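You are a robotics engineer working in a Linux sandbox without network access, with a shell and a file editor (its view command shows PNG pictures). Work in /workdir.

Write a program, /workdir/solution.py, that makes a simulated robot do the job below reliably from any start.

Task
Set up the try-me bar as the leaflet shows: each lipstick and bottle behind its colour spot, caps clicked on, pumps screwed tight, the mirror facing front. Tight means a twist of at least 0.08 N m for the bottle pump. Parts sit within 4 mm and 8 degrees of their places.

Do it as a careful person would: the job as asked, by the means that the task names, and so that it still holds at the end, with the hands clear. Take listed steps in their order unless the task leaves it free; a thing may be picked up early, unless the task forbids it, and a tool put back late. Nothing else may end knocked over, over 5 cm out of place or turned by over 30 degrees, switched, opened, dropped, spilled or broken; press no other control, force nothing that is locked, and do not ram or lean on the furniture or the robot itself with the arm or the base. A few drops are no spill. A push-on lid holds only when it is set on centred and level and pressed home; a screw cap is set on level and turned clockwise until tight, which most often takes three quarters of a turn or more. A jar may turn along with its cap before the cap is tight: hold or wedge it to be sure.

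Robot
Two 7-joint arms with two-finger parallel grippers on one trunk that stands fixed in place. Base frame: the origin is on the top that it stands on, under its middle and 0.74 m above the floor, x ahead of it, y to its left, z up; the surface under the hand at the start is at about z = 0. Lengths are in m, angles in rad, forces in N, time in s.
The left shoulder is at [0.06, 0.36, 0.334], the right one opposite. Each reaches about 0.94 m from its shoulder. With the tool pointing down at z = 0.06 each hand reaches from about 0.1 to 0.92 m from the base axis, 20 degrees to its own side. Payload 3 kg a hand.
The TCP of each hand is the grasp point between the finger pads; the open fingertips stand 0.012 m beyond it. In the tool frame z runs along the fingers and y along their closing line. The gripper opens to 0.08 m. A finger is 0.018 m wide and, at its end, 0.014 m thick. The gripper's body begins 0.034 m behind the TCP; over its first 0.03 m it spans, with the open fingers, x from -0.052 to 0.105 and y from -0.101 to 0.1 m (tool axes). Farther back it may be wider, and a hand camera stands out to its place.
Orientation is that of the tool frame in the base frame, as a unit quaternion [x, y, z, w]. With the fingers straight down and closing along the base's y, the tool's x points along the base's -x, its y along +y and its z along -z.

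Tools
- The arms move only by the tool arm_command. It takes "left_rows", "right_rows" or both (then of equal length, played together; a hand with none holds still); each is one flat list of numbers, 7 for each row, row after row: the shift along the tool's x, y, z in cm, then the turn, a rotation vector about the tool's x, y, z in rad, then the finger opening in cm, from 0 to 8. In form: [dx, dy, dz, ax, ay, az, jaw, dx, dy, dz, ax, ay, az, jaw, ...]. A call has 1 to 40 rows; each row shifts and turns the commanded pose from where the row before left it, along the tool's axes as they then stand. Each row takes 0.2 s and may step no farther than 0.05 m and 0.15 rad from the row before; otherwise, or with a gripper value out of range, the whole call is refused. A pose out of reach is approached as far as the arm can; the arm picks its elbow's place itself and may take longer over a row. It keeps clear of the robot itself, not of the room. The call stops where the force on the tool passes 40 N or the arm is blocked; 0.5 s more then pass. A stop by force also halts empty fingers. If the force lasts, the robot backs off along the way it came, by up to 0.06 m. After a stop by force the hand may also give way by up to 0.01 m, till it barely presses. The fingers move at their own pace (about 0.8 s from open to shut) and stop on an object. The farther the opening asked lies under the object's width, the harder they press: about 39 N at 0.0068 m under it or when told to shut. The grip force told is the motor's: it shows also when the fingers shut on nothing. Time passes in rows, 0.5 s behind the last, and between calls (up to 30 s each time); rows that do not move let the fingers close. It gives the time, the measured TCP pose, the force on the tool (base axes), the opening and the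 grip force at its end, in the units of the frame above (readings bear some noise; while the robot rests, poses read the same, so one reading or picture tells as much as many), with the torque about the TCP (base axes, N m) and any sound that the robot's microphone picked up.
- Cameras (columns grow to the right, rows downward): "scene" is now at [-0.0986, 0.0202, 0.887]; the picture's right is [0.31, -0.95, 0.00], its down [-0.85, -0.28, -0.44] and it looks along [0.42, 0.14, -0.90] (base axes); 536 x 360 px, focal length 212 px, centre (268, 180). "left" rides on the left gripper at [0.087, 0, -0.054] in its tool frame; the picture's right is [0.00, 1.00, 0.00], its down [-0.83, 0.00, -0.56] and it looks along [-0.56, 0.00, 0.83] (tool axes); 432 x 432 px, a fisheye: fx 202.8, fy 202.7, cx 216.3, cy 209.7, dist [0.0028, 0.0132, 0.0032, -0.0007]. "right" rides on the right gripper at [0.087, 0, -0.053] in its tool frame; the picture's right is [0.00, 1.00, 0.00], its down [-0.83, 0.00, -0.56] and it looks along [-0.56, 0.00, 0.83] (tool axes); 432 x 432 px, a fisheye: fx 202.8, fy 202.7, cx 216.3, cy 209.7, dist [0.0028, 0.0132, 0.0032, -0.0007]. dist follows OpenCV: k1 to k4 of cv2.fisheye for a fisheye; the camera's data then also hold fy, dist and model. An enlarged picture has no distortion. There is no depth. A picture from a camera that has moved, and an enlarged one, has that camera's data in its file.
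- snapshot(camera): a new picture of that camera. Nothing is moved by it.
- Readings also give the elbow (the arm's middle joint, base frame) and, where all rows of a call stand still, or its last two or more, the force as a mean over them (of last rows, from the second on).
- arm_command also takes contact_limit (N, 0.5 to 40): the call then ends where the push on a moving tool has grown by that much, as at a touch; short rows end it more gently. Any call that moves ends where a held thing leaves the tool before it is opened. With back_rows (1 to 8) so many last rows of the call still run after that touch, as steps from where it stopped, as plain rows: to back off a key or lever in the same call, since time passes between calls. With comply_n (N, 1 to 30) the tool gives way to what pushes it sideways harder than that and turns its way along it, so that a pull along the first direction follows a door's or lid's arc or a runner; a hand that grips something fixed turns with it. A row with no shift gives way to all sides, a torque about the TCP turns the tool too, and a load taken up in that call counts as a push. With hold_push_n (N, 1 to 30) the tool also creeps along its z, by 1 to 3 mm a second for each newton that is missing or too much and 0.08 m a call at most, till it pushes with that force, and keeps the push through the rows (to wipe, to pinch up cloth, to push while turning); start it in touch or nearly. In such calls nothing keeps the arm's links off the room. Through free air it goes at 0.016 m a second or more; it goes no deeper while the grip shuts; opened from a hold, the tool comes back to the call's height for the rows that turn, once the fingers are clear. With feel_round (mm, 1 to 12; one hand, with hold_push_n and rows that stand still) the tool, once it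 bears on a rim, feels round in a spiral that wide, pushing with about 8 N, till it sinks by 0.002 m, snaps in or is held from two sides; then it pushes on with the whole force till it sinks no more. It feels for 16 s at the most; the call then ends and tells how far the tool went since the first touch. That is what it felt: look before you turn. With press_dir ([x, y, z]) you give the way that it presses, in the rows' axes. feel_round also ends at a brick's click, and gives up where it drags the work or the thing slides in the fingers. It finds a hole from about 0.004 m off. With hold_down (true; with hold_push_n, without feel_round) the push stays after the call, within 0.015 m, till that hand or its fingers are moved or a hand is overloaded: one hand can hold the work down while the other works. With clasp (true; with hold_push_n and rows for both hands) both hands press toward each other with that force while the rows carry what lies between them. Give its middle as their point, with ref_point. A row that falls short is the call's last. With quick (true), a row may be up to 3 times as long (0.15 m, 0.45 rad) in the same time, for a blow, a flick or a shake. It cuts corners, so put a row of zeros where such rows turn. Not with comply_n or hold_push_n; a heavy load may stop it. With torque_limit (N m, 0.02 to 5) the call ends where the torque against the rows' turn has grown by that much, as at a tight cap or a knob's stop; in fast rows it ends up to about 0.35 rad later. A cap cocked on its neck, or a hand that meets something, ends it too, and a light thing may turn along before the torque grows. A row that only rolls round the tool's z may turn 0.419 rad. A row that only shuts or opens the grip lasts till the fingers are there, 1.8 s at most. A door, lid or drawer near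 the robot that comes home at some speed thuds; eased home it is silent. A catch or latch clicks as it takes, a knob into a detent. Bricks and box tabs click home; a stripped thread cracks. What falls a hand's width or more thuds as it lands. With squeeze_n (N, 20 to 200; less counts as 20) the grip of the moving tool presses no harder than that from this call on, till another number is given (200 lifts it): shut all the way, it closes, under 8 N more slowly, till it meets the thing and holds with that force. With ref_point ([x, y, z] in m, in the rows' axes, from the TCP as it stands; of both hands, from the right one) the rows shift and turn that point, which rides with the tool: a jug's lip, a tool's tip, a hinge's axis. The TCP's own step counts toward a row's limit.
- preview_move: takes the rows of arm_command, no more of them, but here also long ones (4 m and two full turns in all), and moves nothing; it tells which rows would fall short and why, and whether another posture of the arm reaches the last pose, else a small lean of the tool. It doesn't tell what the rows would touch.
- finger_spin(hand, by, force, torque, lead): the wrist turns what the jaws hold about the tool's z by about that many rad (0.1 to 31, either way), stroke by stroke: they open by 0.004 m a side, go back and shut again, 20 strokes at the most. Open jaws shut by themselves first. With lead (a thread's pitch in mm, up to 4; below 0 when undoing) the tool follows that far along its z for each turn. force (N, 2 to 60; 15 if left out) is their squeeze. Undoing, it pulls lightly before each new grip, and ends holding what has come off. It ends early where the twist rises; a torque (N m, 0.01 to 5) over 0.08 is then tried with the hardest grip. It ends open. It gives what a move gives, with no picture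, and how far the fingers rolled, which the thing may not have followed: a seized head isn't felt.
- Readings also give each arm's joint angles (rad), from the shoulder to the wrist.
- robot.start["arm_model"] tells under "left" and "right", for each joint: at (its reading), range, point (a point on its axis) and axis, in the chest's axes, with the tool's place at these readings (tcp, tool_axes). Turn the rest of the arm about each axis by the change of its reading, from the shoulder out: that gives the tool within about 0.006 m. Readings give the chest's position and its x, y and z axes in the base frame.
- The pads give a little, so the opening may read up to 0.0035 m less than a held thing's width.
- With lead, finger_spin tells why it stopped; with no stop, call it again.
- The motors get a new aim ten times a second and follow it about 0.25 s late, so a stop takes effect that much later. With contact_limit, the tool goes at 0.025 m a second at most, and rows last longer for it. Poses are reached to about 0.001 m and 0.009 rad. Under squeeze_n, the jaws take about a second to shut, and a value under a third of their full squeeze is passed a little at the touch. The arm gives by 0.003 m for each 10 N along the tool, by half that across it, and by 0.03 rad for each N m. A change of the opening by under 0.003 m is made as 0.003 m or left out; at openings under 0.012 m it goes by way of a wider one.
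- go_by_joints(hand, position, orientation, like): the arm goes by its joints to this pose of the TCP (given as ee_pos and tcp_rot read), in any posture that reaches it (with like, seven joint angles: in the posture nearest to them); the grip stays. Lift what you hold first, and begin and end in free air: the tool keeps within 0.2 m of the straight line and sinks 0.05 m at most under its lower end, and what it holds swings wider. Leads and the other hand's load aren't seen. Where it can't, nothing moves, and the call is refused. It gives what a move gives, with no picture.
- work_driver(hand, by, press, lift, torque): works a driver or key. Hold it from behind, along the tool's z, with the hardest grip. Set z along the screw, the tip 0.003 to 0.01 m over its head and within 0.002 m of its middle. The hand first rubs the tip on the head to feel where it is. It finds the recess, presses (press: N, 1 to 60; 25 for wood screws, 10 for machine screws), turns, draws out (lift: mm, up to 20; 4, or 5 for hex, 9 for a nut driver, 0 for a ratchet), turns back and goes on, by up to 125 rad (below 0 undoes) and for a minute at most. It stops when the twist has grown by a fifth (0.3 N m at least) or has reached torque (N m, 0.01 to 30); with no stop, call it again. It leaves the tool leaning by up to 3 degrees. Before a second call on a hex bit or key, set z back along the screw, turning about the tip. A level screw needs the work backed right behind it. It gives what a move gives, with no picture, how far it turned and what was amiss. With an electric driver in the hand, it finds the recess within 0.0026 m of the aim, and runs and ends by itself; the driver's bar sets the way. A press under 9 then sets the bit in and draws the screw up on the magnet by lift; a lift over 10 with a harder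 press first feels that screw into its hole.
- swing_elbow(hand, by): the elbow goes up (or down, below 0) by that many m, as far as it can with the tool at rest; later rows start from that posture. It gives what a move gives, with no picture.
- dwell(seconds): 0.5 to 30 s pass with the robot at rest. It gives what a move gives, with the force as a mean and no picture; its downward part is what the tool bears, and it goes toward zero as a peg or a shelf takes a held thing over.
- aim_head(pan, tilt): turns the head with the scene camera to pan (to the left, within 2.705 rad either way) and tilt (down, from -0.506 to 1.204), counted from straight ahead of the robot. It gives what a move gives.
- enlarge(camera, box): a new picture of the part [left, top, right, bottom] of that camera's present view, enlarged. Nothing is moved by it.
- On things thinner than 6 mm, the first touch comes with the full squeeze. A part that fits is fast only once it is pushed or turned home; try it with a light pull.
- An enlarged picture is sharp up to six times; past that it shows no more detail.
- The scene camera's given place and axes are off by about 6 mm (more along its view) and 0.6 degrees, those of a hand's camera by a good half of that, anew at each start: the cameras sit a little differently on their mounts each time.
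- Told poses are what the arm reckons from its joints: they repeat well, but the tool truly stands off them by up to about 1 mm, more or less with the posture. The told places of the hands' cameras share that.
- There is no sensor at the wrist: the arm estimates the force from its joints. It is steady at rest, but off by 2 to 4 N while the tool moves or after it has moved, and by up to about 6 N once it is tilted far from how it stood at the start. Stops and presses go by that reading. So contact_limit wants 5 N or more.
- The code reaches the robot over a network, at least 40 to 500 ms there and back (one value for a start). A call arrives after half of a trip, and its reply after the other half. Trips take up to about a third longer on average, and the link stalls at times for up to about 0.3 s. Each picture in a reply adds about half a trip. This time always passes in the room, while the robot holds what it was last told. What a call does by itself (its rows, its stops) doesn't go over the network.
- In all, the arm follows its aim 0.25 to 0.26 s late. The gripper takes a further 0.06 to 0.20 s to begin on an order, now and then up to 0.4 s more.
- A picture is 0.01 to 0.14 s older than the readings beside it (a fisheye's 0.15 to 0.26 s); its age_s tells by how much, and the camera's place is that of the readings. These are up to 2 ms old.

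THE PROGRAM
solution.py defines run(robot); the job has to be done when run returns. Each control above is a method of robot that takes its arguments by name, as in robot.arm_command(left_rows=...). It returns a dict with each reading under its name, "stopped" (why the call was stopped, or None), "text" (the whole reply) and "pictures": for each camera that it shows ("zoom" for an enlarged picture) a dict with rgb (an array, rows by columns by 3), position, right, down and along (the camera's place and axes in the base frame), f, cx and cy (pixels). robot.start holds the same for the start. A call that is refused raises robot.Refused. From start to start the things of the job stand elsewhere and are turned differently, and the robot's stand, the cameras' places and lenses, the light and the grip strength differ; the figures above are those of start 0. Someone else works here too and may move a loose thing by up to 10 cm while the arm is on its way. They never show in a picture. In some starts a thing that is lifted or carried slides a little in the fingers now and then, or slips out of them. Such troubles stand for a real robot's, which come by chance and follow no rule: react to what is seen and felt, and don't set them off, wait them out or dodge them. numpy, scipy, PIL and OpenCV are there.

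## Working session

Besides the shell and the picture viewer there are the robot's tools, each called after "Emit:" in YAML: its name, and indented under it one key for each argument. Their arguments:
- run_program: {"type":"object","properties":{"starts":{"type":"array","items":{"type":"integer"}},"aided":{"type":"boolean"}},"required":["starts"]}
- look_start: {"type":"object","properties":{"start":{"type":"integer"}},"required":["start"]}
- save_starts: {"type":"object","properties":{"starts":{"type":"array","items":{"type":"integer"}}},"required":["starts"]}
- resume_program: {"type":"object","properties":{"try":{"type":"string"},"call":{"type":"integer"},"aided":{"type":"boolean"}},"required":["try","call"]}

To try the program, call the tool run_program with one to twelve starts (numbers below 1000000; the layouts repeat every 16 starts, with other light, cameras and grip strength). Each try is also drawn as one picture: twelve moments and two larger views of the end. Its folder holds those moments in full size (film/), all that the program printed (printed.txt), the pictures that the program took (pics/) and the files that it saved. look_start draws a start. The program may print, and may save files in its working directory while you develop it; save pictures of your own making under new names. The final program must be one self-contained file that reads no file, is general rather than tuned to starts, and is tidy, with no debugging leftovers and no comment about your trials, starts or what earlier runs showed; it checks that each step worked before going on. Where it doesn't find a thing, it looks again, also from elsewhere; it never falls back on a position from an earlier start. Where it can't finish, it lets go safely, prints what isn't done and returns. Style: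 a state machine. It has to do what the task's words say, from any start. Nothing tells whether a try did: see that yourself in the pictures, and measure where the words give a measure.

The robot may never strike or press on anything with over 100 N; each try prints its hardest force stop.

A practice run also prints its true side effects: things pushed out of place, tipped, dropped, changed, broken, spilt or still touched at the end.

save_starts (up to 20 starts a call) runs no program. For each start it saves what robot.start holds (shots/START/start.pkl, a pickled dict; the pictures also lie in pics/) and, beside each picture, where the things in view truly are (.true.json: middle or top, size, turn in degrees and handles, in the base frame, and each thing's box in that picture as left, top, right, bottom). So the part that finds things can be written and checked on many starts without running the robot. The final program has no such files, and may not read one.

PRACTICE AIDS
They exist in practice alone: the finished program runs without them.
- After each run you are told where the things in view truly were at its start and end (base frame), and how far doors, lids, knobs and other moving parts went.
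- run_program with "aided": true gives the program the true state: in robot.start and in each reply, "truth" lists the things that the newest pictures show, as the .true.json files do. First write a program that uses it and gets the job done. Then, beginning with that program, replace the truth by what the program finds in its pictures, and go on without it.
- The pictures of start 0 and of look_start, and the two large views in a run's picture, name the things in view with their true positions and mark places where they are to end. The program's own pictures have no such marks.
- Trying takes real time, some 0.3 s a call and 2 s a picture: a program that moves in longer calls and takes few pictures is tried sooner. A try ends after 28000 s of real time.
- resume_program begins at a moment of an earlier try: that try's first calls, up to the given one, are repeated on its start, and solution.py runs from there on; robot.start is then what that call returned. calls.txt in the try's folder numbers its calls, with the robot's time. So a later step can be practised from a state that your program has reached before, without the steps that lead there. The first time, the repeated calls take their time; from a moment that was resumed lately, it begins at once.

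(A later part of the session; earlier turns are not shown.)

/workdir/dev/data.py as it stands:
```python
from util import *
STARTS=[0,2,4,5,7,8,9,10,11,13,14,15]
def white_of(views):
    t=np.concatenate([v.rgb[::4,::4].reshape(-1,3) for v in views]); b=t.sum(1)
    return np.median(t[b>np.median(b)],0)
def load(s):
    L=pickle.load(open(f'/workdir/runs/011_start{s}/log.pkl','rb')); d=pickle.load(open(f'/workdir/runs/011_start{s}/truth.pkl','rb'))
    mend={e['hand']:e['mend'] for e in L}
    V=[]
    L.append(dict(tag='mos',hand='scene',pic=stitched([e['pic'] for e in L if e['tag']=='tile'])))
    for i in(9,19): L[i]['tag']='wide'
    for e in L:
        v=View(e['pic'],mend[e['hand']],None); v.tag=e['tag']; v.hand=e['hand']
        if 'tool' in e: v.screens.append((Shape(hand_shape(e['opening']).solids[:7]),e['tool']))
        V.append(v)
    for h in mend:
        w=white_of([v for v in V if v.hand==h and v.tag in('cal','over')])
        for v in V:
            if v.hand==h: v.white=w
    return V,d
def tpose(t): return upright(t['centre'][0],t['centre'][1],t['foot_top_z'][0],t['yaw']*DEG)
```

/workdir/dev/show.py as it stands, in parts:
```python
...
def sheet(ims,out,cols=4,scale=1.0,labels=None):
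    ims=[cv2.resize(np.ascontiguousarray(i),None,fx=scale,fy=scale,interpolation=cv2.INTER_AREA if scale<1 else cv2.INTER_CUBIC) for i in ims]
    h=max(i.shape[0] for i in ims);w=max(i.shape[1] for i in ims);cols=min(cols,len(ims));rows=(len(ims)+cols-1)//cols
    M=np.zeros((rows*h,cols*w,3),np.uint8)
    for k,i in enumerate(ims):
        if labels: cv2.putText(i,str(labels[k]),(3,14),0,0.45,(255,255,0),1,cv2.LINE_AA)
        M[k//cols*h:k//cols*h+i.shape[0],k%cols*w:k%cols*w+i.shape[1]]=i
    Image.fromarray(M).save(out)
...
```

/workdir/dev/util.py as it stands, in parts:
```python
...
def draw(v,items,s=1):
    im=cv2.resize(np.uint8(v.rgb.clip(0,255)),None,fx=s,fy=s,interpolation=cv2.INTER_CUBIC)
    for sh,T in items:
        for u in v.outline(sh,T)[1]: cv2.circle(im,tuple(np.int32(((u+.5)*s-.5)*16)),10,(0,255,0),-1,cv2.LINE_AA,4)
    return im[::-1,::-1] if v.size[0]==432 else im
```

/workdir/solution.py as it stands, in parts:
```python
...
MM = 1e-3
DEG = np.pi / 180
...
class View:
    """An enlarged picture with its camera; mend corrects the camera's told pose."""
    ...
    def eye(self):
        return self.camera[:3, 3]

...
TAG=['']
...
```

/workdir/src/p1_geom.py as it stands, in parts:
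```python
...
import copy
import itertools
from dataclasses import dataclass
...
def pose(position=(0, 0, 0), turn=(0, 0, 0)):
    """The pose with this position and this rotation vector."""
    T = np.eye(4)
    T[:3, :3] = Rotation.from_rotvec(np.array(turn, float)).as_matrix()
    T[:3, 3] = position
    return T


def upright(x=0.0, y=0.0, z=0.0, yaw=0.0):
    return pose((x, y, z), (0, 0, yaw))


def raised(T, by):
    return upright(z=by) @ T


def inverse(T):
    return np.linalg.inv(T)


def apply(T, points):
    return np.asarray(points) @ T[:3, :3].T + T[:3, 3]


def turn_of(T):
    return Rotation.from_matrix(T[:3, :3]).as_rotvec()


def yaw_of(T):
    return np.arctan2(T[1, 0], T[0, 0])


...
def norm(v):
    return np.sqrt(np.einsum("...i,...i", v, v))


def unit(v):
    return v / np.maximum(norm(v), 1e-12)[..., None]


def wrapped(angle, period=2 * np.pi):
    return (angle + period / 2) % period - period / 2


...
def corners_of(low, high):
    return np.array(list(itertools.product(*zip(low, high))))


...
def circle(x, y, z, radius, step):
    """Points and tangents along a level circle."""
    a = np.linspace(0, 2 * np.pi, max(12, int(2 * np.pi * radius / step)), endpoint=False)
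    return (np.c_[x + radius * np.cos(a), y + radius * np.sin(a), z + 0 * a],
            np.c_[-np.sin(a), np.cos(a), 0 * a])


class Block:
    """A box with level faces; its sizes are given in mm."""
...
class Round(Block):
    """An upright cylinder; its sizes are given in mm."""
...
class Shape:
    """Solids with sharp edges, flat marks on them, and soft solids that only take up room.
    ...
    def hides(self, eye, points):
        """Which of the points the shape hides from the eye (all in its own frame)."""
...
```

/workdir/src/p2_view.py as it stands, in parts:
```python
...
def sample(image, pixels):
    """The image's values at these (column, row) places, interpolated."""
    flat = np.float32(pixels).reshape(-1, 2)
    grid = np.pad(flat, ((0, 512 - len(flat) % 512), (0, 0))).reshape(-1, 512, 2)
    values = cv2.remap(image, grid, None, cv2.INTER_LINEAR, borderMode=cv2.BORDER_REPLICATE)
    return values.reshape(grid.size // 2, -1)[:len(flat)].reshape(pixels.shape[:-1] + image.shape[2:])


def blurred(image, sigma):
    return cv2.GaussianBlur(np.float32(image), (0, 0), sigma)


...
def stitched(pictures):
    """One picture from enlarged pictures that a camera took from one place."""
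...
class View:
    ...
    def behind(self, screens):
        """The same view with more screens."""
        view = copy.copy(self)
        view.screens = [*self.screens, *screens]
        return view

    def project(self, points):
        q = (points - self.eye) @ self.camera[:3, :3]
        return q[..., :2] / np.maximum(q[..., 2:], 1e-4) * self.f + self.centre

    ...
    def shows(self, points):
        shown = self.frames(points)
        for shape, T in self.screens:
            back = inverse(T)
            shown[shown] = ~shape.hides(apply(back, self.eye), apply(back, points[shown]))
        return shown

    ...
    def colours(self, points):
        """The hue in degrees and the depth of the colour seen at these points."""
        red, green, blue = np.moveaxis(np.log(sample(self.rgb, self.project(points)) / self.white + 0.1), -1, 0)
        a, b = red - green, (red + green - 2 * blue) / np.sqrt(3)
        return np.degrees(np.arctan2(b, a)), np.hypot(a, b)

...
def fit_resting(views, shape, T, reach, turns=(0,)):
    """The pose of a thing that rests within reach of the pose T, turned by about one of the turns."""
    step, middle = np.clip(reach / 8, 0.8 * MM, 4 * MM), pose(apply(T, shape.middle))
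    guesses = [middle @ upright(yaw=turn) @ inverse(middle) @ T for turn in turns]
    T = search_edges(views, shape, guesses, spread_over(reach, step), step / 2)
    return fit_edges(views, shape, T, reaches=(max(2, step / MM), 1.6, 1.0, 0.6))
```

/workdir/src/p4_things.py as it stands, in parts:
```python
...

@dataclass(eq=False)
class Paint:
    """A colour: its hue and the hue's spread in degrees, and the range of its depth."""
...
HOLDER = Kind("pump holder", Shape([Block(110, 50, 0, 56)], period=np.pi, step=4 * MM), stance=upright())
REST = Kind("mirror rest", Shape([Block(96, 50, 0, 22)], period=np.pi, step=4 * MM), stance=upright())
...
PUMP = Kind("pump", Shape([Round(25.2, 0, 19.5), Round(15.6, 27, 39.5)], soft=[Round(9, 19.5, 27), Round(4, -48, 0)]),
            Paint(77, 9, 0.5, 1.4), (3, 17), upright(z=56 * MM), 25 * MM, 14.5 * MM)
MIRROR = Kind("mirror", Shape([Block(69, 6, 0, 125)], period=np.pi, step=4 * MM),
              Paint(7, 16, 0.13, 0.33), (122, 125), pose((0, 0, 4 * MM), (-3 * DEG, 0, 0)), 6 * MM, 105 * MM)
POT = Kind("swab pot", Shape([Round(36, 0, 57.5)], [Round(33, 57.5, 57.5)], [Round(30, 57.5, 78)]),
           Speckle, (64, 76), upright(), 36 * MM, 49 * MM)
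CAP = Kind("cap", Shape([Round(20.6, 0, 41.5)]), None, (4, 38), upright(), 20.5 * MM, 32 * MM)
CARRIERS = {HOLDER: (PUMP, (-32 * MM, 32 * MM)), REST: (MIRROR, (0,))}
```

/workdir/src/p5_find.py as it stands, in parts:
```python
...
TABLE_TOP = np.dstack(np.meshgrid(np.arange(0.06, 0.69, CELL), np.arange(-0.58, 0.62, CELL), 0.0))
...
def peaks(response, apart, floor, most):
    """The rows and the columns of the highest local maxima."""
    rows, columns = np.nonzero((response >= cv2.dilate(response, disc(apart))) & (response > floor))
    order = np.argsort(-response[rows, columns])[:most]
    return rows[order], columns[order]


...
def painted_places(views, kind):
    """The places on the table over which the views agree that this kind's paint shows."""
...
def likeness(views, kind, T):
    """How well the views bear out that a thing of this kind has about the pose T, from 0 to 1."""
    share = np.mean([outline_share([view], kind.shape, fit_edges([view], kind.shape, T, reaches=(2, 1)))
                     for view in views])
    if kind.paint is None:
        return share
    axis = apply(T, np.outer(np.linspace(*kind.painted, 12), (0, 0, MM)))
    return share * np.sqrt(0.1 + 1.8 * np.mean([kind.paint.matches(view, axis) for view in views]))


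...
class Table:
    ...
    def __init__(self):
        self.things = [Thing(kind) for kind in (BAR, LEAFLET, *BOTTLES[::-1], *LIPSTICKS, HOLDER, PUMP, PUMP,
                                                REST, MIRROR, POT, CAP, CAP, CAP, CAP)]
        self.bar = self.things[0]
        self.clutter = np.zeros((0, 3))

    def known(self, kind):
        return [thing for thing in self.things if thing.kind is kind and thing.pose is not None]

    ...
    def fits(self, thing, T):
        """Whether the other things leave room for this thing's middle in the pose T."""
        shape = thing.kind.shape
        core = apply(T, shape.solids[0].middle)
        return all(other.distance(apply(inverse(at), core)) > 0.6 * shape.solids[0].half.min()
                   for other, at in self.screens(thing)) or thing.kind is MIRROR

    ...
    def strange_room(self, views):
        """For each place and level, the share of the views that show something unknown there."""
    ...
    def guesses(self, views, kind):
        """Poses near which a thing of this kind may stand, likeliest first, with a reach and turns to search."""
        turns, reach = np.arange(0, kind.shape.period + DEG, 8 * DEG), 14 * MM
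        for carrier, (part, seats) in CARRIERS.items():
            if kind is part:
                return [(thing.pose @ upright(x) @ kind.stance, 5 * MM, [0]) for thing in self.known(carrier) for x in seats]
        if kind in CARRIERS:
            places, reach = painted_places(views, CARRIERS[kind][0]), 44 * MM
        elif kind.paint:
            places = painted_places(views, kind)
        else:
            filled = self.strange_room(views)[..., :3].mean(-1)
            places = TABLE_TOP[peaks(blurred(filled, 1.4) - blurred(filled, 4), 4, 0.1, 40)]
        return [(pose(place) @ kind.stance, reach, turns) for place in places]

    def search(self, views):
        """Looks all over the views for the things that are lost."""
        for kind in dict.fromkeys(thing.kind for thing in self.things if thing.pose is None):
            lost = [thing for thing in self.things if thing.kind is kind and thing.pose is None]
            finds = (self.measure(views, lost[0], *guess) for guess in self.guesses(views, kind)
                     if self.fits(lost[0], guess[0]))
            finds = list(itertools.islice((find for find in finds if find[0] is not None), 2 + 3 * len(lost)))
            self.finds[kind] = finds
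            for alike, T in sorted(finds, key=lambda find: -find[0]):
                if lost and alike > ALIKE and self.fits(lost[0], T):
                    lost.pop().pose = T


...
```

View /workdir/v/a.png

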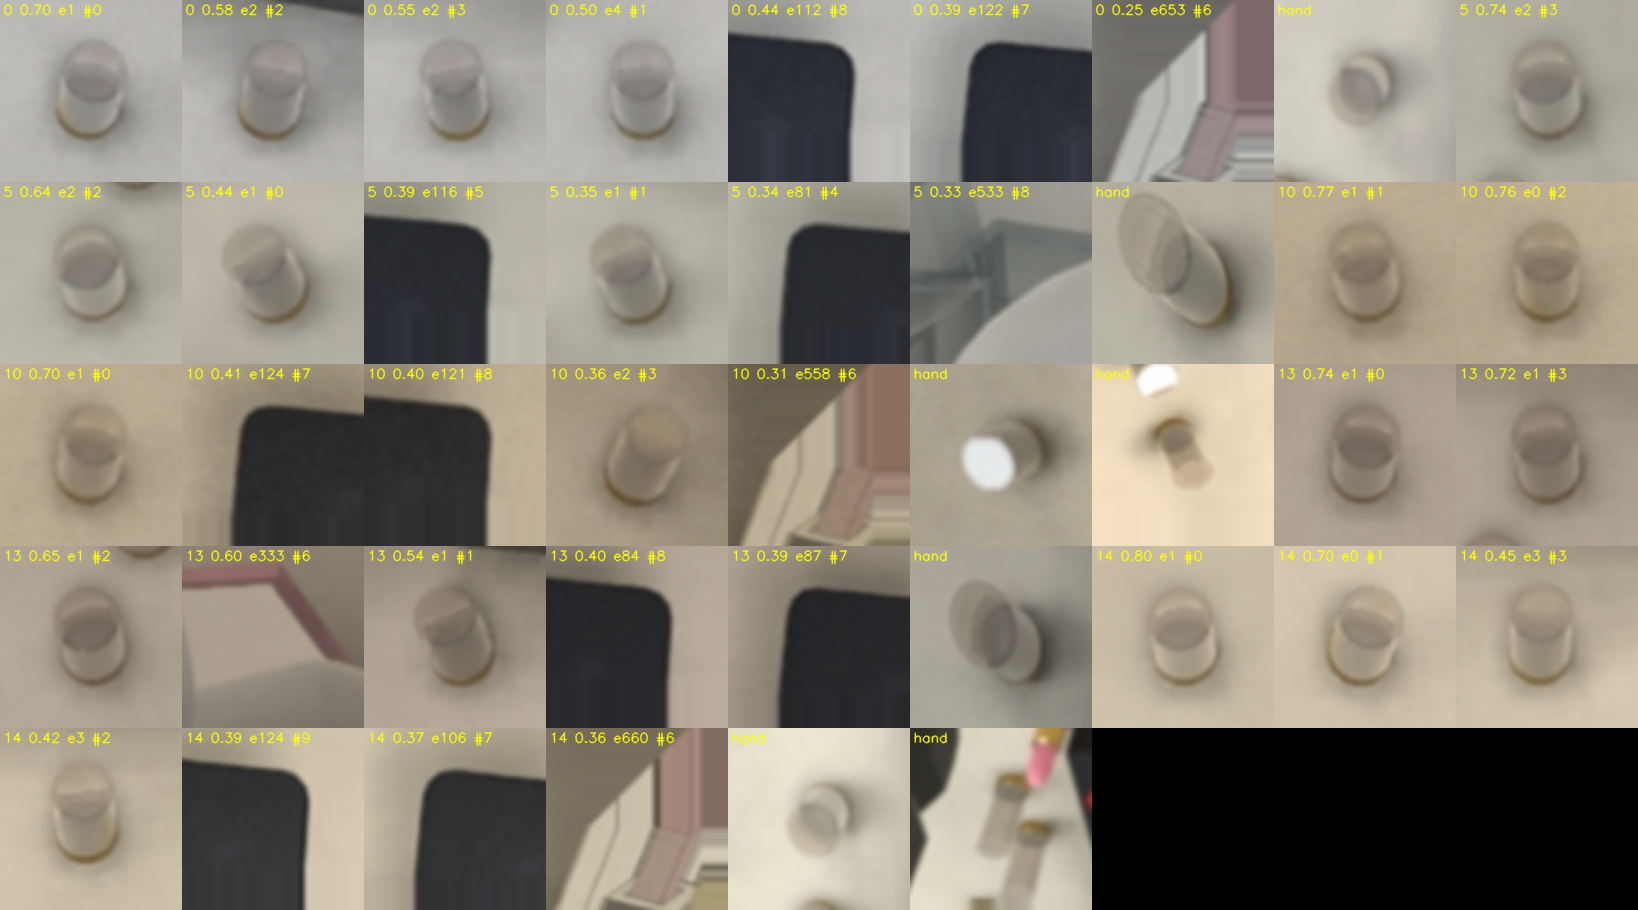

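```bash
cd /workdir && cat > dev/c8.py <<'E'
import sys,time; sys.path.insert(0,'dev')
from c9 import *
ims=[];lab=[]
POLE=Shape([Round(104,0,40),Block(90,50,40,120)],step=3*MM)
for s in (0,):
    V,d=load(s)
    for i in (6,16,23): ims.append(draw(V[i],[(POLE,np.eye(4))],1.2))
from PIL import Image
ims.append(np.array(Image.open(sorted(glob.glob('runs/011_start0/film/*'))[3]).convert('RGB').resize((640,480))))
sheet(ims,'v/a.png',2,1)
E
python3 dev/c8.py; ls runs/011_start0/film
```

```text
00_0s.png
01_6s.png
02_14s.png
03_21s.png
04_34s.png
05_41s.png
06_53s.png
07_60s.png
08_76s.png
09_83s.png
10_93s.png
11_98s.png
```

View /workdir/v/a.png

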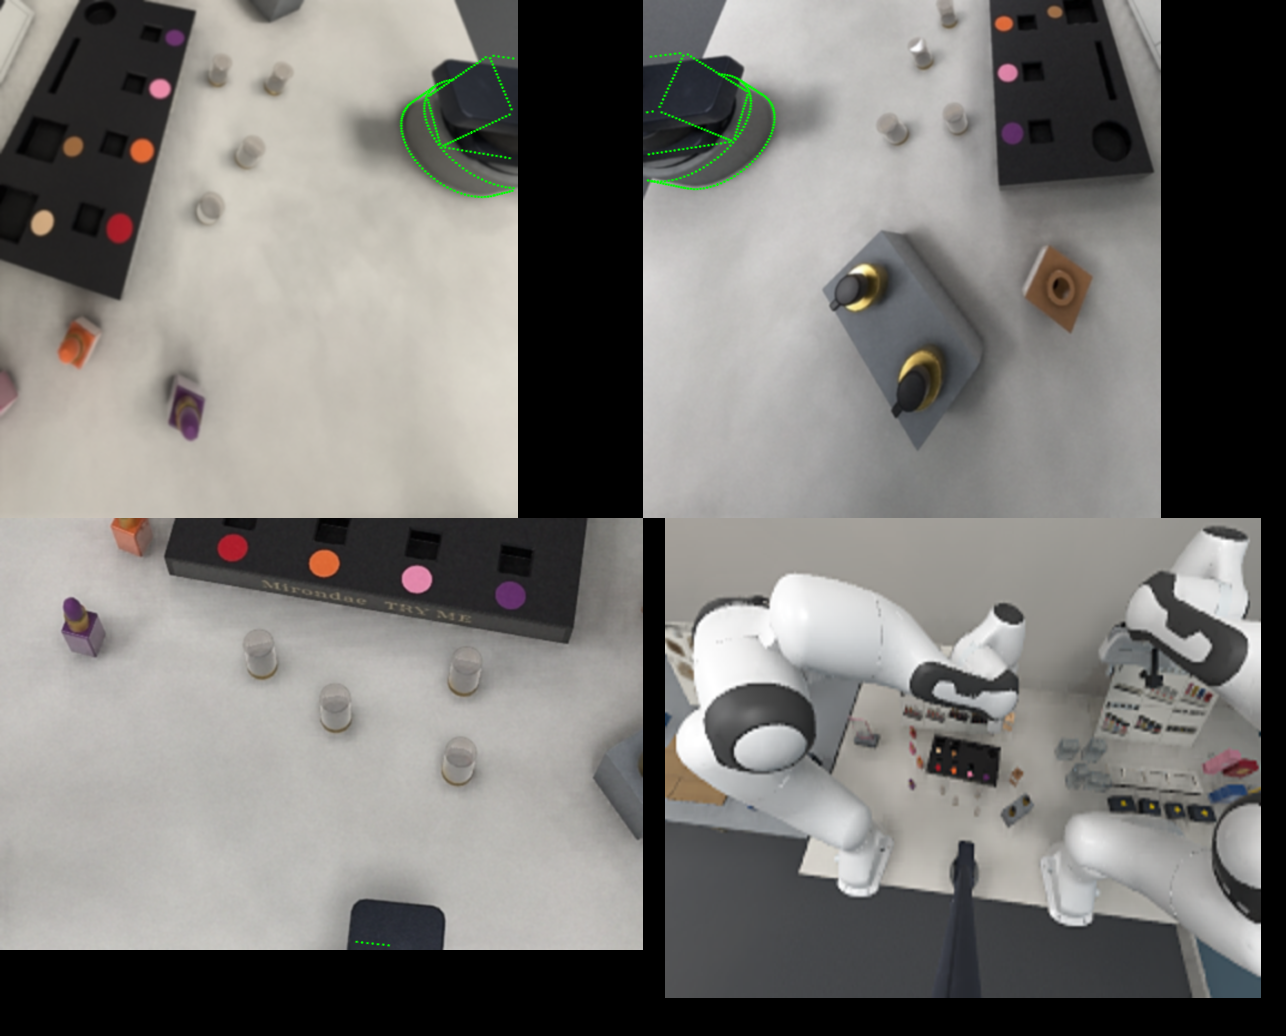

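```bash
cd /workdir && python3 - <<'E'
p='/workdir/src/p4_things.py'; s=open(p).read()
s=s.replace('''@dataclass(eq=False)
class Kind:''','''class Shade:
    """The look of clear plastic: colourless, and a little darker than the table all round it."""

    @staticmethod
    def matches(view, points):
        ring = circle(0, 0, 0, 26 * MM, 12 * MM)[0]
        inside, around = (sample(view.tone, view.project(points[..., None, :] + r)).mean(-1) for r in (ring / 5, ring))
        darker = np.percentile(around, 40, -1) - inside.mean(-1)
        return (darker / 0.05).clip(0, 1) * (darker < 0.45) * (view.colours(points)[1] < 0.16)


@dataclass(eq=False)
class Kind:''')
s=s.replace("41.5)]), None, (4, 38)","41.5)]), Shade, (8, 36)")
s=s.replace("CARRIERS = {HOLDER: (PUMP, (-32 * MM, 32 * MM)), REST: (MIRROR, (0,))}\n","MIRROR_IN_REST = Shape([Block(69, 6, 18, 125), Block(96, 50, -4, 18)], step=4 * MM)\nPUMP_SEATS = (-32 * MM, 32 * MM)\n")
open(p,'w').write(s)
p='/workdir/src/p5_find.py'; s=open(p).read()
s=s.replace('''    return share * np.sqrt(0.1 + 1.8 * np.mean([kind.paint.matches(view, axis) for view in views]))''','''    faces = [axis + 0.35 * kind.width * unit(np.cross(np.cross(T[:3, 2], view.eye - axis), T[:3, 2])) for view in views]
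    return share * np.sqrt(0.1 + 1.8 * np.mean([kind.paint.matches(*pair) for pair in zip(views, faces)]))''')
a=s.index("        turns, reach = np.arange"); b=s.index("    def search(")
s=s[:a]+'''        turns = np.arange(0, kind.shape.period + DEG, 8 * DEG)
        if kind is PUMP:
            for holder, seat in itertools.product(self.known(HOLDER), PUMP_SEATS):
                yield holder.pose @ upright(seat) @ kind.stance, 5 * MM, turns
        elif kind is HOLDER:
            for place in painted_places(views, PUMP):
                yield pose(place), 44 * MM, turns
        elif kind is MIRROR:
            for place in painted_places(views, kind):
                T = pose(place) @ kind.stance
                near = [view for view in views if view.shows(apply(T, MIRROR_IN_REST.corners)).mean() > 0.6]
                yield fit_resting(near[:4], MIRROR_IN_REST, T, 48 * MM, np.arange(0, 360, 8) * DEG), 5 * MM, [0]
        elif kind is REST:
            for mirror in self.known(MIRROR):
                yield upright(*mirror.pose[:2, 3], 0, yaw_of(mirror.pose)), 5 * MM, [0]
        elif kind is CAP:
            filled = self.strange_room(views)[..., :3].mean(-1)
            for place in TABLE_TOP[peaks(blurred(filled, 1.4) - blurred(filled, 4), 4, 0.1, 40)]:
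                yield pose(place), 14 * MM, turns
        else:
            for place in painted_places(views, kind):
                yield pose(place), 14 * MM, turns

'''+s[b:]
s=s.replace(" or thing.kind is MIRROR"," or thing.kind in (MIRROR, REST)").replace("REST, MIRROR, POT","MIRROR, REST, POT")
open(p,'w').write(s)
E
python3 dev/c9.py STARTS mos,hand | cut -d'|' -f1,8-;  python3 dev/c9.py STARTS mos | cut -d'|' -f1,8-
```

```text
0 15s leaf e3 rucopeplbupe | lder 78/16 | pum 81/0 | mir 84/65 | rest 77/0 | swa 68/30 | cap 64/33
2 12s leaf e1 rucopeplbupe | lder 76/16 | pum 93/0 | mir 76/13 | rest 81/0 | swa 74/13 | cap 68/26
4 11s leaf e3 rucopeplbupe | lder 70/28 | pum 83/0 | mir 71/14 | rest 76/0 | swa 84/18 | cap 68/34
5 11s leaf e2 rucopeplbupe | lder 73/11 | pum 82/0 | mir 83/14 | rest 71/0 | swa 74/18 | cap 71/32
7 11s leaf e2 rucopeplbupe | pum 85/0 | mir 78/12 | rest 77/0 | swa 81/16 | cap 48/26
8 12s leaf e3 rucopeplbupe | lder 75/13 | pum 73/0 | mir 55/10 | rest 76/0 | swa 75/16 | cap 66/29
9 13s leaf e3 rucopeplbupe | lder 81/19 | pum 96/0 | mir 90/11 | rest 80/0 | swa 90/16 | cap 76/31
10 11s leaf e1 rucopeplbupe | lder 73/16 | pum 72/0 | mir 76/8 | rest 73/0 | swa 56/16 | cap 49/27
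11 12s leaf e1 rucopeplbupe | lder 72/20 | pum 79/0 | mir 59/13 | rest 74/0 | swa 83/34 | cap 68/33
13 12s leaf e4 rucopeplbupe | lder 83/11 | pum 68/0 | mir 61/12 | rest 82/0 | swa 57/19 | cap 64/25
14 13s leaf e2 rucopeplbupe | lder 69/25 | pum 75/0 | mir 83/10 | rest 74/0 | swa 55/29 | cap 72/29
15 14s leaf e2 rucopeplbupe | lder 62/19 | pum 65/0 | mir 57/39 | rest 70/0 | swa 76/21 | cap 55/43
0 6s leaf e3 rucopeplbupe | lder 72/0 | pum 87/0 | mir 91/36 | rest 89/0 | swa 66/3 | cap 69/16
2 5s leaf e1 rucopeplbupe | lder 77/0 | pum 97/0 | mir 89/10 | rest 88/0 | swa 99/9 | cap 83/38
4 5s leaf e3 rucopeplbupe | lder 69/37 | pum 96/0 | mir 78/11 | rest 88/0 | swa 82/1 | cap 68/49
5 5s leaf e2 rucopeplbupe | lder 64/0 | pum 85/0 | mir 90/13 | rest 88/0 | swa 87/26 | cap 48/46
7 5s leaf e2 rucopeplbupe | pum 89/0 | mir 74/12 ERR6 | rest 85/0 | swa 84/2 | cap 47/42
8 5s leaf e3 rucopeplbupe | lder 78/0 | pum 100/0 | mir 0/10 ERR999 | rest 0/0 ERR999 | swa 81/2 | cap 74/26
9 6s leaf e3 rucopeplbupe | lder 80/0 | pum 109/0 | mir 94/12 | rest 88/0 | swa 89/6 | cap 92/59
10 5s leaf e1 rucopeplbupe | lder 76/0 | pum 91/0 | mir 83/19 | rest 79/0 | swa 87/9 | cap 50/34
11 5s leaf e1 rucopeplbupe | lder 73/0 | pum 104/0 | mir 89/13 | rest 72/0 | swa 85/40 | cap 78/58
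13 4s leaf e4 rucopeplbupe | lder 84/0 | pum 84/0 | mir 0/14 ERR999 | rest 0/0 ERR999 | swa 74/32 | cap 74/48
14 5s leaf e2 rucopeplbupe | lder 74/0 | pum 99/0 | mir 95/17 | rest 88/0 | swa 74/3 | cap 58/20
15 6s leaf e2 rucopeplbupe | lder 78/0 | pum 105/0 | mir 65/70 ERR9 | rest 74/0 | swa 77/2 | cap 79/30
```

```bash
cd /workdir && python3 - <<'E'
import json,glob,numpy as np
for s in range(16):
    T={}
    for f in glob.glob(f'shots/{s}/pics/*.true.json'):
        d=json.load(open(f))
        for t in (d if isinstance(d,list) else d.get('things',d)):
            T[(t['name'],tuple(t['centre']))]=t
    print(s,[(t['centre'][:2],t['yaw'],round(np.hypot(t['centre'][0]-.06,t['centre'][1]-.36),3)) for t in T.values() if t['name']=='tester mirror'],len(T),[n for n in ('pump holder','mirror rest','swab pot','tall security case','broad security case') if n not in [k[0] for k in T]])
E
sed -n 1,12p runs/009_start6/calls.txt; grep -n "finger_spin\|'by'" runs/009_start6/printed.txt | cut -c1-600; python3 -c "
import pickle; s=pickle.load(open('shots/0/start.pkl','rb')); print([k for k in s]); print(s['arm_model']['left'])"
```

```text
0 [([0.416, 0.469], -95.0, np.float64(0.372))] 14 ['pump holder', 'tall security case']
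1 [([0.315, 0.497], -121.0, np.float64(0.289))] 16 ['pump holder', 'mirror rest', 'tall security case', 'broad security case']
2 [([0.446, 0.419], -121.0, np.float64(0.39))] 16 ['pump holder', 'tall security case', 'broad security case']
3 [([0.392, 0.463], -94.0, np.float64(0.348))] 16 ['pump holder', 'tall security case', 'broad security case']
4 [([0.43, 0.274], -81.0, np.float64(0.38))] 16 ['pump holder', 'tall security case']
5 [([0.467, 0.358], -76.0, np.float64(0.407))] 16 ['pump holder', 'tall security case', 'broad security case']
6 [([0.393, 0.485], -57.0, np.float64(0.356))] 16 ['pump holder', 'mirror rest', 'tall security case', 'broad security case']
7 [([0.36, 0.324], -113.0, np.float64(0.302))] 16 ['pump holder', 'mirror rest', 'tall security case', 'broad security case']
8 [([0.307, 0.444], -68.0, np.float64(0.261))] 16 ['tall security case']
9 [([0.375, 0.389], -82.0, np.float64(0.316))] 15 ['tall security case']
10 [([0.348, 0.471], -74.0, np.float64(0.309))] 16 ['pump holder', 'mirror rest', 'tall security case', 'broad security case']
11 [([0.285, 0.406], -76.0, np.float64(0.23))] 16 ['pump holder', 'mirror rest']
12 [([0.477, 0.428], -93.0, np.float64(0.423))] 14 ['pump holder', 'tall security case']
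13 [([0.285, 0.478], -80.0, np.float64(0.254))] 16 ['pump holder', 'tall security case', 'broad security case']
14 [([0.426, 0.444], -94.0, np.float64(0.376))] 16 ['mirror rest', 'tall security case']
15 [([0.281, 0.355], -97.0, np.float64(0.221))] 16 ['mirror rest']
1 2.6 s arm_command
2 7.4 s arm_command
3 10.2 s arm_command
4 11.6 s arm_command
5 16.8 s arm_command
6 16.9 s enlarge
7 20.6 s arm_command
8 21.9 s arm_command
9 23.1 s arm_command
10 23.2 s enlarge
11 27.7 s arm_command
12 28.5 s arm_command
22:    t=118.3 r {'by': 12, 'force': 20, 'torque': 0.12, 'lead': 3} p=[397.2 190.7  86.4] F=[0.9, 0.6, 1.5] T=[0.09, -0.05, 0.05] o=39.1/0.0  ['fingers rolled: 12.008', 'strokes: 5']
24:    t=140.8 r {'by': 12, 'force': 20, 'torque': 0.12, 'lead': 3} p=[397.8 189.9  86.1] F=[0.3, 0.5, 0.2] T=[0.07, -0.12, -0.05] o=39.1/0.1 the twist at the wrist rose to the torque asked for ['fingers rolled: 0.384', 'strokes: 2', 'stopped: the twist at the wrist rose to the torque asked for']
35:    t=216.0 r {'by': 12, 'force': 20, 'torque': 0.12, 'lead': 3} p=[411.2 126.9  88.2] F=[1.9, -0.8, -0.8] T=[0.07, 0.01, 0.13] o=38.9/0.0  ['fingers rolled: 12.008', 'strokes: 5']
37:    t=238.8 r {'by': 12, 'force': 20, 'torque': 0.12, 'lead': 3} p=[411.4 126.9  87.7] F=[0.7, 1.1, -0.2] T=[0.01, 0.03, 0.21] o=38.9/0.1 the twist at the wrist rose to the torque asked for ['fingers rolled: 0.209', 'strokes: 2', 'stopped: the twist at the wrist rose to the torque asked for']
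['stopped', 'text', 't', 'left_ee_pos', 'left_tcp_rot', 'left_force', 'left_wrist_torque', 'left_opening', 'left_gripper_force', 'left_joint angles', 'left_elbow', 'right_ee_pos', 'right_tcp_rot', 'right_force', 'right_wrist_torque', 'right_opening', 'right_gripper_force', 'right_joint angles', 'right_elbow', 'chest position', 'chest axes', 'head pan, tilt', 'pictures', 'arm_model']
{'at': [-0.03578, -0.06405, -0.01134, 2.35986, -0.00209, 0.84963, -0.048], 'range': [[-2.86234, 2.86234], [-1.72788, 1.72788], [-2.86234, 2.86234], [0.10472, 3.03687], [-2.86234, 2.86234], [-0.57596, 3.12414], [-3.64774, 2.07694]], 'point': [[0.06, 0.36, 0.0], [0.06, 0.36, 0.0], [0.0398, 0.3593, 0.3154], [0.122, 0.3631, 0.3207], [0.4638, 0.3791, 0.1277], [0.4638, 0.3791, 0.1277], [0.5513, 0.3831, 0.0204]], 'axis': [[0.0, 0.0, -1.0], [-0.0357, 0.9994, 0.0], [0.0639, 0.0023, -0.998], [-0.0469, 0.9989, -0.0007], [-0.7476, -0.0346, 0.6632], [-0.0456, 0.999, 0.0008], [0.004, -0.0006, 1.0]], 'slides': [False, False, False, False, False, False, False], 'tcp': [0.5509, 0.3832, -0.0796], 'tool_axes': [[-1.0, 0.0025, 0.004], [0.0025, 1.0, 0.0006], [-0.004, 0.0006, -1.0]]}
```

```bash
cd /workdir && cat > src/p3_arm.py <<'E'


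# ---------------------------------------------------------------- the robot

DOWN = pose(turn=(0, np.pi, 0))
CAMERA_MOUNT = pose((0.087, 0, -0.0535), (0, -0.595, 0)) @ upright(yaw=np.pi / 2)
WIDE_OPEN = 0.08
ROW_LIMIT = 40
WRIST_BEHIND, WRIST_NEAREST, WRIST_FARTHEST, WRIST_TWIST = 0.207, 0.288, 0.77, 2.65
STAND = Shape([Round(106, 0, 50), Block(150, 56, 40, 125)]), np.eye(4)


class Setback(Exception):
    """A step did not go as planned; the job takes stock and tries again."""


@functools.lru_cache
def hand_shape(opening):
    """The gripper, open by so many mm, with its camera and the wrist, in the tool's frame."""
    fingers = [Block(width, outer - inner, low, high, y=side * (opening + outer + inner) / 2)
               for side in (-1, 1)
               for width, inner, outer, low, high in ((18, 0, 15, -7, 12), (20, 6, 21, -15, -7), (21, 9, 27, -34, -15))]
    return Shape([*fingers, Block(46, 206, -55, -34)],
                 soft=[Block(64, 206, -110, -55), Block(28, 34, -91, -50, x=-42), Block(40, 32, -90, -60, x=93),
                       Block(18, 32, -60, -52, x=91), Block(50, 14, -105, -72, x=55), Block(50, 180, -165, -110),
                       Round(112, -290, -110)])


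def limb(a, b, thickness):
    """The shape and the pose of a link that runs from the point a to the point b."""
    way, cap = unit(b - a), 0.4 * thickness
    return (Shape([Round(thickness, -cap, norm(b - a) / MM + cap)]),
            pose(a, unit(np.cross((0, 0, 1), way)) * np.arccos(way[2])))


def steps_between(A, B, stride, swing=0.0):
    """The poses along the straight way from A to B, which turns by swing about the vertical."""
    turn = turn_of(inverse(A) @ upright(yaw=-swing) @ B)
    n = int(max(norm(B[:3, 3] - A[:3, 3]) / stride, (norm(turn) + abs(swing)) / (4 * stride))) + 1
    return [pose(A[:3, 3] + (B - A)[:3, 3] * share, (0, 0, swing * share)) @ pose(-A[:3, 3]) @ A @ pose(turn=turn * share)
            for share in np.arange(1, n + 1) / n]


class Camera:
    """One of the robot's cameras. mend corrects its told pose; white is the table's colour in it."""

    def __init__(self, robot, name):
        self.robot, self.name = robot, name
        self.whole = robot.snapshot(camera=name)["pictures"][name]
        self.mend, self.white = np.eye(4), np.full(3, 180.0)

    def enlarge(self, *groups):
        """One view from an enlarged picture of each group of pixels."""
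        size, pictures = np.array(self.whole["rgb"].shape[1::-1]), []
        for pixels in groups:
            low = np.clip(pixels.min(0), 0, size - 24)
            box = [float(v) for v in (*low, *np.clip(pixels.max(0), low + 24, size))]
            pictures.append(self.robot.enlarge(camera=self.name, box=box)["pictures"]["zoom"])
        return View(stitched(pictures) if len(pictures) > 1 else pictures[0], self.mend, self.white)


class Rig:
    """The robot with its newest readings, its two arms and its scene camera."""

    def __init__(self, robot):
        self.robot = robot
        self.readings = robot.aim_head(pan=0.1, tilt=1.08)
        self.camera = Camera(robot, "scene")
        self.arms = [Arm(self, "left"), Arm(self, "right")]

    def act(self, control, **arguments):
        self.readings = getattr(self.robot, control)(**arguments)
        return self.readings

    def look(self, *groups):
        """A view of these groups of points from the scene camera, which knows what the robot hides."""
        whole = View(self.camera.whole, self.camera.mend, self.camera.white)
        view = self.camera.enlarge(*(whole.project(points) for points in groups))
        return view.behind([STAND, *(part for arm in self.arms for part in arm.body())])


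class Arm:
    """One arm with its gripper and camera; aim is the pose and jaw the opening that it was last told."""

    def __init__(self, rig, side):
        self.rig, self.side = rig, side
        self.sign = 1 if side == "left" else -1
        self.shoulder = np.array([0.06, 0.36 * self.sign, 0.334])
        self.column = limb(self.shoulder * (1, 1, 0), self.shoulder, 190)
        self.parked = upright(0.36, 0.64 * self.sign, 0.4, 0.6 * self.sign) @ DOWN
        self.camera = Camera(rig.robot, side)
        self.aim, self.jaw = self.tool, WIDE_OPEN

    def reading(self, name):
        return np.array(self.rig.readings[f"{self.side}_{name}"])

    @property
    def tool(self):
        return pose(self.reading("ee_pos"), Rotation.from_quat(self.reading("tcp_rot")).as_rotvec())

    @property
    def opening(self):
        return float(self.reading("opening"))

    def body(self):
        elbow, wrist = self.reading("elbow"), apply(self.tool, (0, 0, -WRIST_BEHIND))
        return [self.column, limb(self.shoulder, elbow, 220), limb(elbow, wrist, 220),
                (hand_shape(round(self.opening / MM)), self.tool)]

    def posture(self, T):
        """The wrist's distance and bearing from the shoulder, and its twist from the middle of its range."""
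        x, y, _ = apply(T, (0, 0, -WRIST_BEHIND)) - self.shoulder
        bearing = np.arctan2(y, x)
        return np.hypot(x, y), bearing, wrapped(np.arctan2(-T[0, 1], T[1, 1]) - bearing + self.sign * np.pi / 4)

    def route(self, start, goal, level, stride=0.035):
        """The poses on the way up to the level, across round the shoulder, and down to the goal."""
        A, B = raised(start, level - start[2, 3]), raised(goal, level - goal[2, 3])
        across = steps_between(A, B, stride, sum(self.posture(B)[1:]) - sum(self.posture(A)[1:]))
        for k, T in enumerate(across[:-1]):
            distance, bearing, _ = self.posture(T)
            across[k] = upright(*max(WRIST_NEAREST - distance, 0) * np.array([np.cos(bearing), np.sin(bearing)])) @ T
        path = [start, A, A, *across, B, goal, goal]
        return [T for pair in zip(path, path[1:]) for T in steps_between(*pair, 1.05 * stride)]

    def rows(self, poses):
        rows = []
        for A, B in zip([self.aim, *poses], poses):
            step = inverse(A) @ B
            rows += [*step[:3, 3] * 100, *turn_of(step), self.jaw * 100]
        return {f"{self.side}_rows": [float(v) for v in rows]}

    def reaches(self, *goals):
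        """Whether the arm can go to these poses, one after the other, each from above."""
        poses = [T for pair in zip([self.aim, *goals], goals) for T in self.route(*pair, 0.22, 0.2)]
        return "every row is in reach" in self.rig.robot.preview_move(**self.rows(poses[:ROW_LIMIT]))["text"]

    def play(self, poses, **options):
        """Plays one row for each pose. Returns the reply; the aim follows where the arm stopped short."""
        reply = self.rig.act("arm_command", **self.rows(poses), **options)
        miss = inverse(poses[-1]) @ self.tool
        short = norm(miss[:3, 3]) > 2.5 * MM or norm(turn_of(miss)) > 0.025
        self.aim = self.tool if short or reply["stopped"] else poses[-1]
        return reply

    def follow(self, poses):
        """Moves through free air."""
        for first in range(0, len(poses), ROW_LIMIT):
            stretch = poses[first:first + ROW_LIMIT]
            stopped = self.play(stretch)["stopped"]
            miss = inverse(stretch[-1]) @ self.tool
            if stopped or norm(miss[:3, 3]) > 12 * MM or norm(turn_of(miss)) > 0.05:
                raise Setback(f"the {self.side} arm did not get there ({stopped or 'out of reach'})")

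    def move(self, goal):
        self.follow([*steps_between(self.aim, goal, 0.025), goal])

    def travel(self, goal, level):
        self.follow(self.route(self.aim, goal, level))

    def settle(self, goal, point=(0, 0, 0)):
        """Nudges the tool till its point is where the goal pose puts it."""
        for _ in range(4):
            miss = apply(goal, point) - apply(self.tool, point)
            if norm(miss * (1, 1, 0.5)) < 0.4 * MM:
                break
            self.play([pose(0.8 * miss) @ self.aim])

    def feel_down(self, depth, force):
        """Goes straight down by depth or till the push has grown by force. Returns the reply."""
        return self.play(steps_between(self.aim, raised(self.aim, -depth), max(2 * MM, depth / 35)),
                         contact_limit=force)

    def grip(self, opening, **options):
        self.jaw = min(opening, WIDE_OPEN)
        return self.play([self.aim] * 2, **options)

    def look(self, points):
        """A view of these points from the hand's camera, which knows what the robot hides."""
        lens, q = self.camera.whole, apply(inverse(self.tool @ CAMERA_MOUNT @ self.camera.mend), points)
        angle = np.minimum(np.arctan2(norm(q[:, :2]), q[:, 2]), 0.9)
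        bent = angle * np.polyval([*lens["dist"][::-1], 1], angle ** 2)
        view = self.camera.enlarge(unit(q[:, :2]) * bent[:, None] * lens["f"] + (lens["cx"], lens["cy"]))
        return view.behind([STAND, self.column, (Shape(hand_shape(round(self.opening / MM)).drawn), self.tool)])
E
cat > dev/dbg.py <<'E'

# ---- development logging
import pickle as _pk, time as _time
LOG=[]; TAG=['']; RIG=[None]; VERBOSE=globals().get('VERBOSE',1); TRUE={}
_act=Rig.act
def _extra(r): return [l for l in r['text'].split('\n') if not l.startswith(('t:','left','right','chest','head','stopped'))]
def _act2(self,control,**a):
    RIG[0]=self
    r=_act(self,control,**a)
    h=a.get('hand') or ('left' if 'left_rows' in a else 'right')
    o={k[:7]:(round(v,2) if isinstance(v,float) else v) for k,v in a.items() if 'rows' not in k and k!='hand'}
    if VERBOSE and (o or r['stopped'] or _extra(r)):
        print(f"    t={r['t']} {h[0]} {o} p={np.round(np.array(r[h+'_ee_pos'])*1000,1)} F={r[h+'_force']} T={r[h+'_wrist_torque']} o={r[h+'_opening']*1000:.1f}/{r[h+'_gripper_force']}",(r['stopped'] or '')[:90 if VERBOSE==1 and 'as much as' in (r['stopped'] or '') else 500],_extra(r) or '')
    return r
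Rig.act=_act2
_vi=View.__init__
def _vi2(self,p,m,w): _vi(self,p,m,w); self._pic=p
View.__init__=_vi2
def _wrap_look(cls):
    f=cls.look
    def look(self,*a):
        v=f(self,*a); rig=getattr(self,'rig',self)
        e=dict(tag=TAG[0],hand=self.camera.name,pic=dict(v._pic,rgb=np.uint8(np.round(v._pic['rgb']))),mend=self.camera.mend,white=self.camera.white,t=rig.readings['t'],
               readings={k:x for k,x in rig.readings.items() if k.startswith(('left','right'))})
        if cls is Arm: e.update(tool=self.tool,opening=self.opening)
        if 'HOOK' in globals(): HOOK(e)
        v._id=len(LOG); LOG.append(e); return v
    cls.look=look
_wrap_look(Arm); _wrap_look(Rig)
_run=run
def run(robot):
    np.set_printoptions(precision=2,suppress=True,linewidth=200)
    try: _run(robot)
    finally: _pk.dump(LOG,open('log.pkl','wb'))
E
cat > dev/exp3.py <<'E'

VERBOSE=2
def run(robot):
    rig=Rig(robot); L,R=rig.arms
    bar=upright(.38185,.0728,0,-1.3616)
    place=lambda x,y,z: bar@upright(x*MM,y*MM,z*MM)
    def cube(T,r): return T[:3,3]+r*np.array(list(itertools.product((-1,1),repeat=3)))
    def true(a,name,near):
        ts=[t for t in robot.snapshot(camera=a.side)['truth'] if name in t['name']]
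        t=min(ts,key=lambda t:norm(np.array(t['centre'][:2])-near[:2,3])); print('  TRUE',t); return t
    def carry(a,name,src,dst,h,yaw,yaw2,w,depth,drop=True,sq=200):
        TAG[0]=name; print(name)
        G=src@upright(z=h*MM,yaw=yaw*DEG)@DOWN; P=dst@upright(z=h*MM,yaw=yaw2*DEG)@DOWN
        a.jaw=(w+16)*MM
        a.travel(raised(G,.11),.25); true(a,name,G); a.look(cube(src,.06)); a.move(raised(G,.03)); t=true(a,name,G)
        if norm(G[:2,3]-t['centre'][:2])>.005: G[:2,3]=t['centre'][:2]; a.travel(raised(G,.03),.15)
        a.look(cube(raised(src,.02),.03))
        a.settle(raised(G,.03)); a.feel_down(.03,8); a.grip(0,squeeze_n=sq)
        a.travel(raised(P,.004),.25); a.settle(raised(P,.004)); a.look(cube(raised(dst,.005),.03))
        a.feel_down(depth*MM,6); print('  foot z',a.tool[2,3]/MM-h,'lateral',(a.tool-P)[:2,3]/MM)
        if drop: rel(a,w)
    def rel(a,w):
        z=a.tool[2,3]; a.grip((w+12)*MM); print('  released dz',(a.tool[2,3]-z)/MM); g=raised(a.aim,.06); a.move(g); print('  aim err',(a.tool-g)[:3,3]/MM); a.look(cube(raised(a.aim,-.08),.035))
    for a in rig.arms: a.travel(a.parked,.4)
    carry(L,'ruby',upright(.482,.3406,0,-90.4*DEG),place(-99,-28,32),41,90,90,20,30)
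    carry(L,'cap',upright(.2385,.0281),place(-99,-28,87),32,0,90,20,50,False)
    L.look(cube(raised(L.tool,-.025),.025)); true(L,'cap',L.tool)
    for f in (10,14,20):
        L.feel_down(.012,f); print('  foot z',L.tool[2,3]/MM-32); true(L,'cap',L.tool); L.look(cube(raised(L.tool,-.025),.025))
    for k in range(3): L.play([raised(L.aim,.003)]); print(L.reading('force')); true(L,'ruby',L.tool); L.look(cube(raised(L.tool,-.035),.03))
    L.feel_down(.02,6)
    rel(L,20); true(L,'cap',L.tool)
    L.travel(L.parked,.4)
    carry(R,'pecan',upright(.4368,-.122,0,-82*DEG),place(-46,40,32),55,90+90,90,36,36)
    carry(R,'pump',upright(.3572,-.1852,.056),place(-46,40,131),14.5,0,135,25,75)
    true(R,'pump',R.tool)
    S=place(-46,40,78+14.5)@upright(yaw=135*DEG)@DOWN
    R.move(S)
    for k in range(12):
        r=rig.act('finger_spin',hand='right',by=1.57,force=20,torque=0.12,lead=3); R.aim=R.tool; print('yaw',wrapped(yaw_of(R.tool)-yaw_of(S)),r['right_joint angles'][-1])
        if r['stopped']: break
        g=raised(S,R.tool[2,3]-S[2,3]); R.move(g); print('  err',(R.tool-g)[:3,3]/MM)
    rel(R,26); true(R,'pump',R.tool)
    R.travel(R.parked,.4)
    TAG[0]='scene'; rig.look(corners_of((.05,-.6,0),(.75,.62,0)))
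E
cat src/p[1-5]*.py dev/exp3.py dev/dbg.py > solution.py; sed -i 's/^import itertools/import functools\nimport itertools/' src/p1_geom.py solution.py
```

```text
(no output)
```

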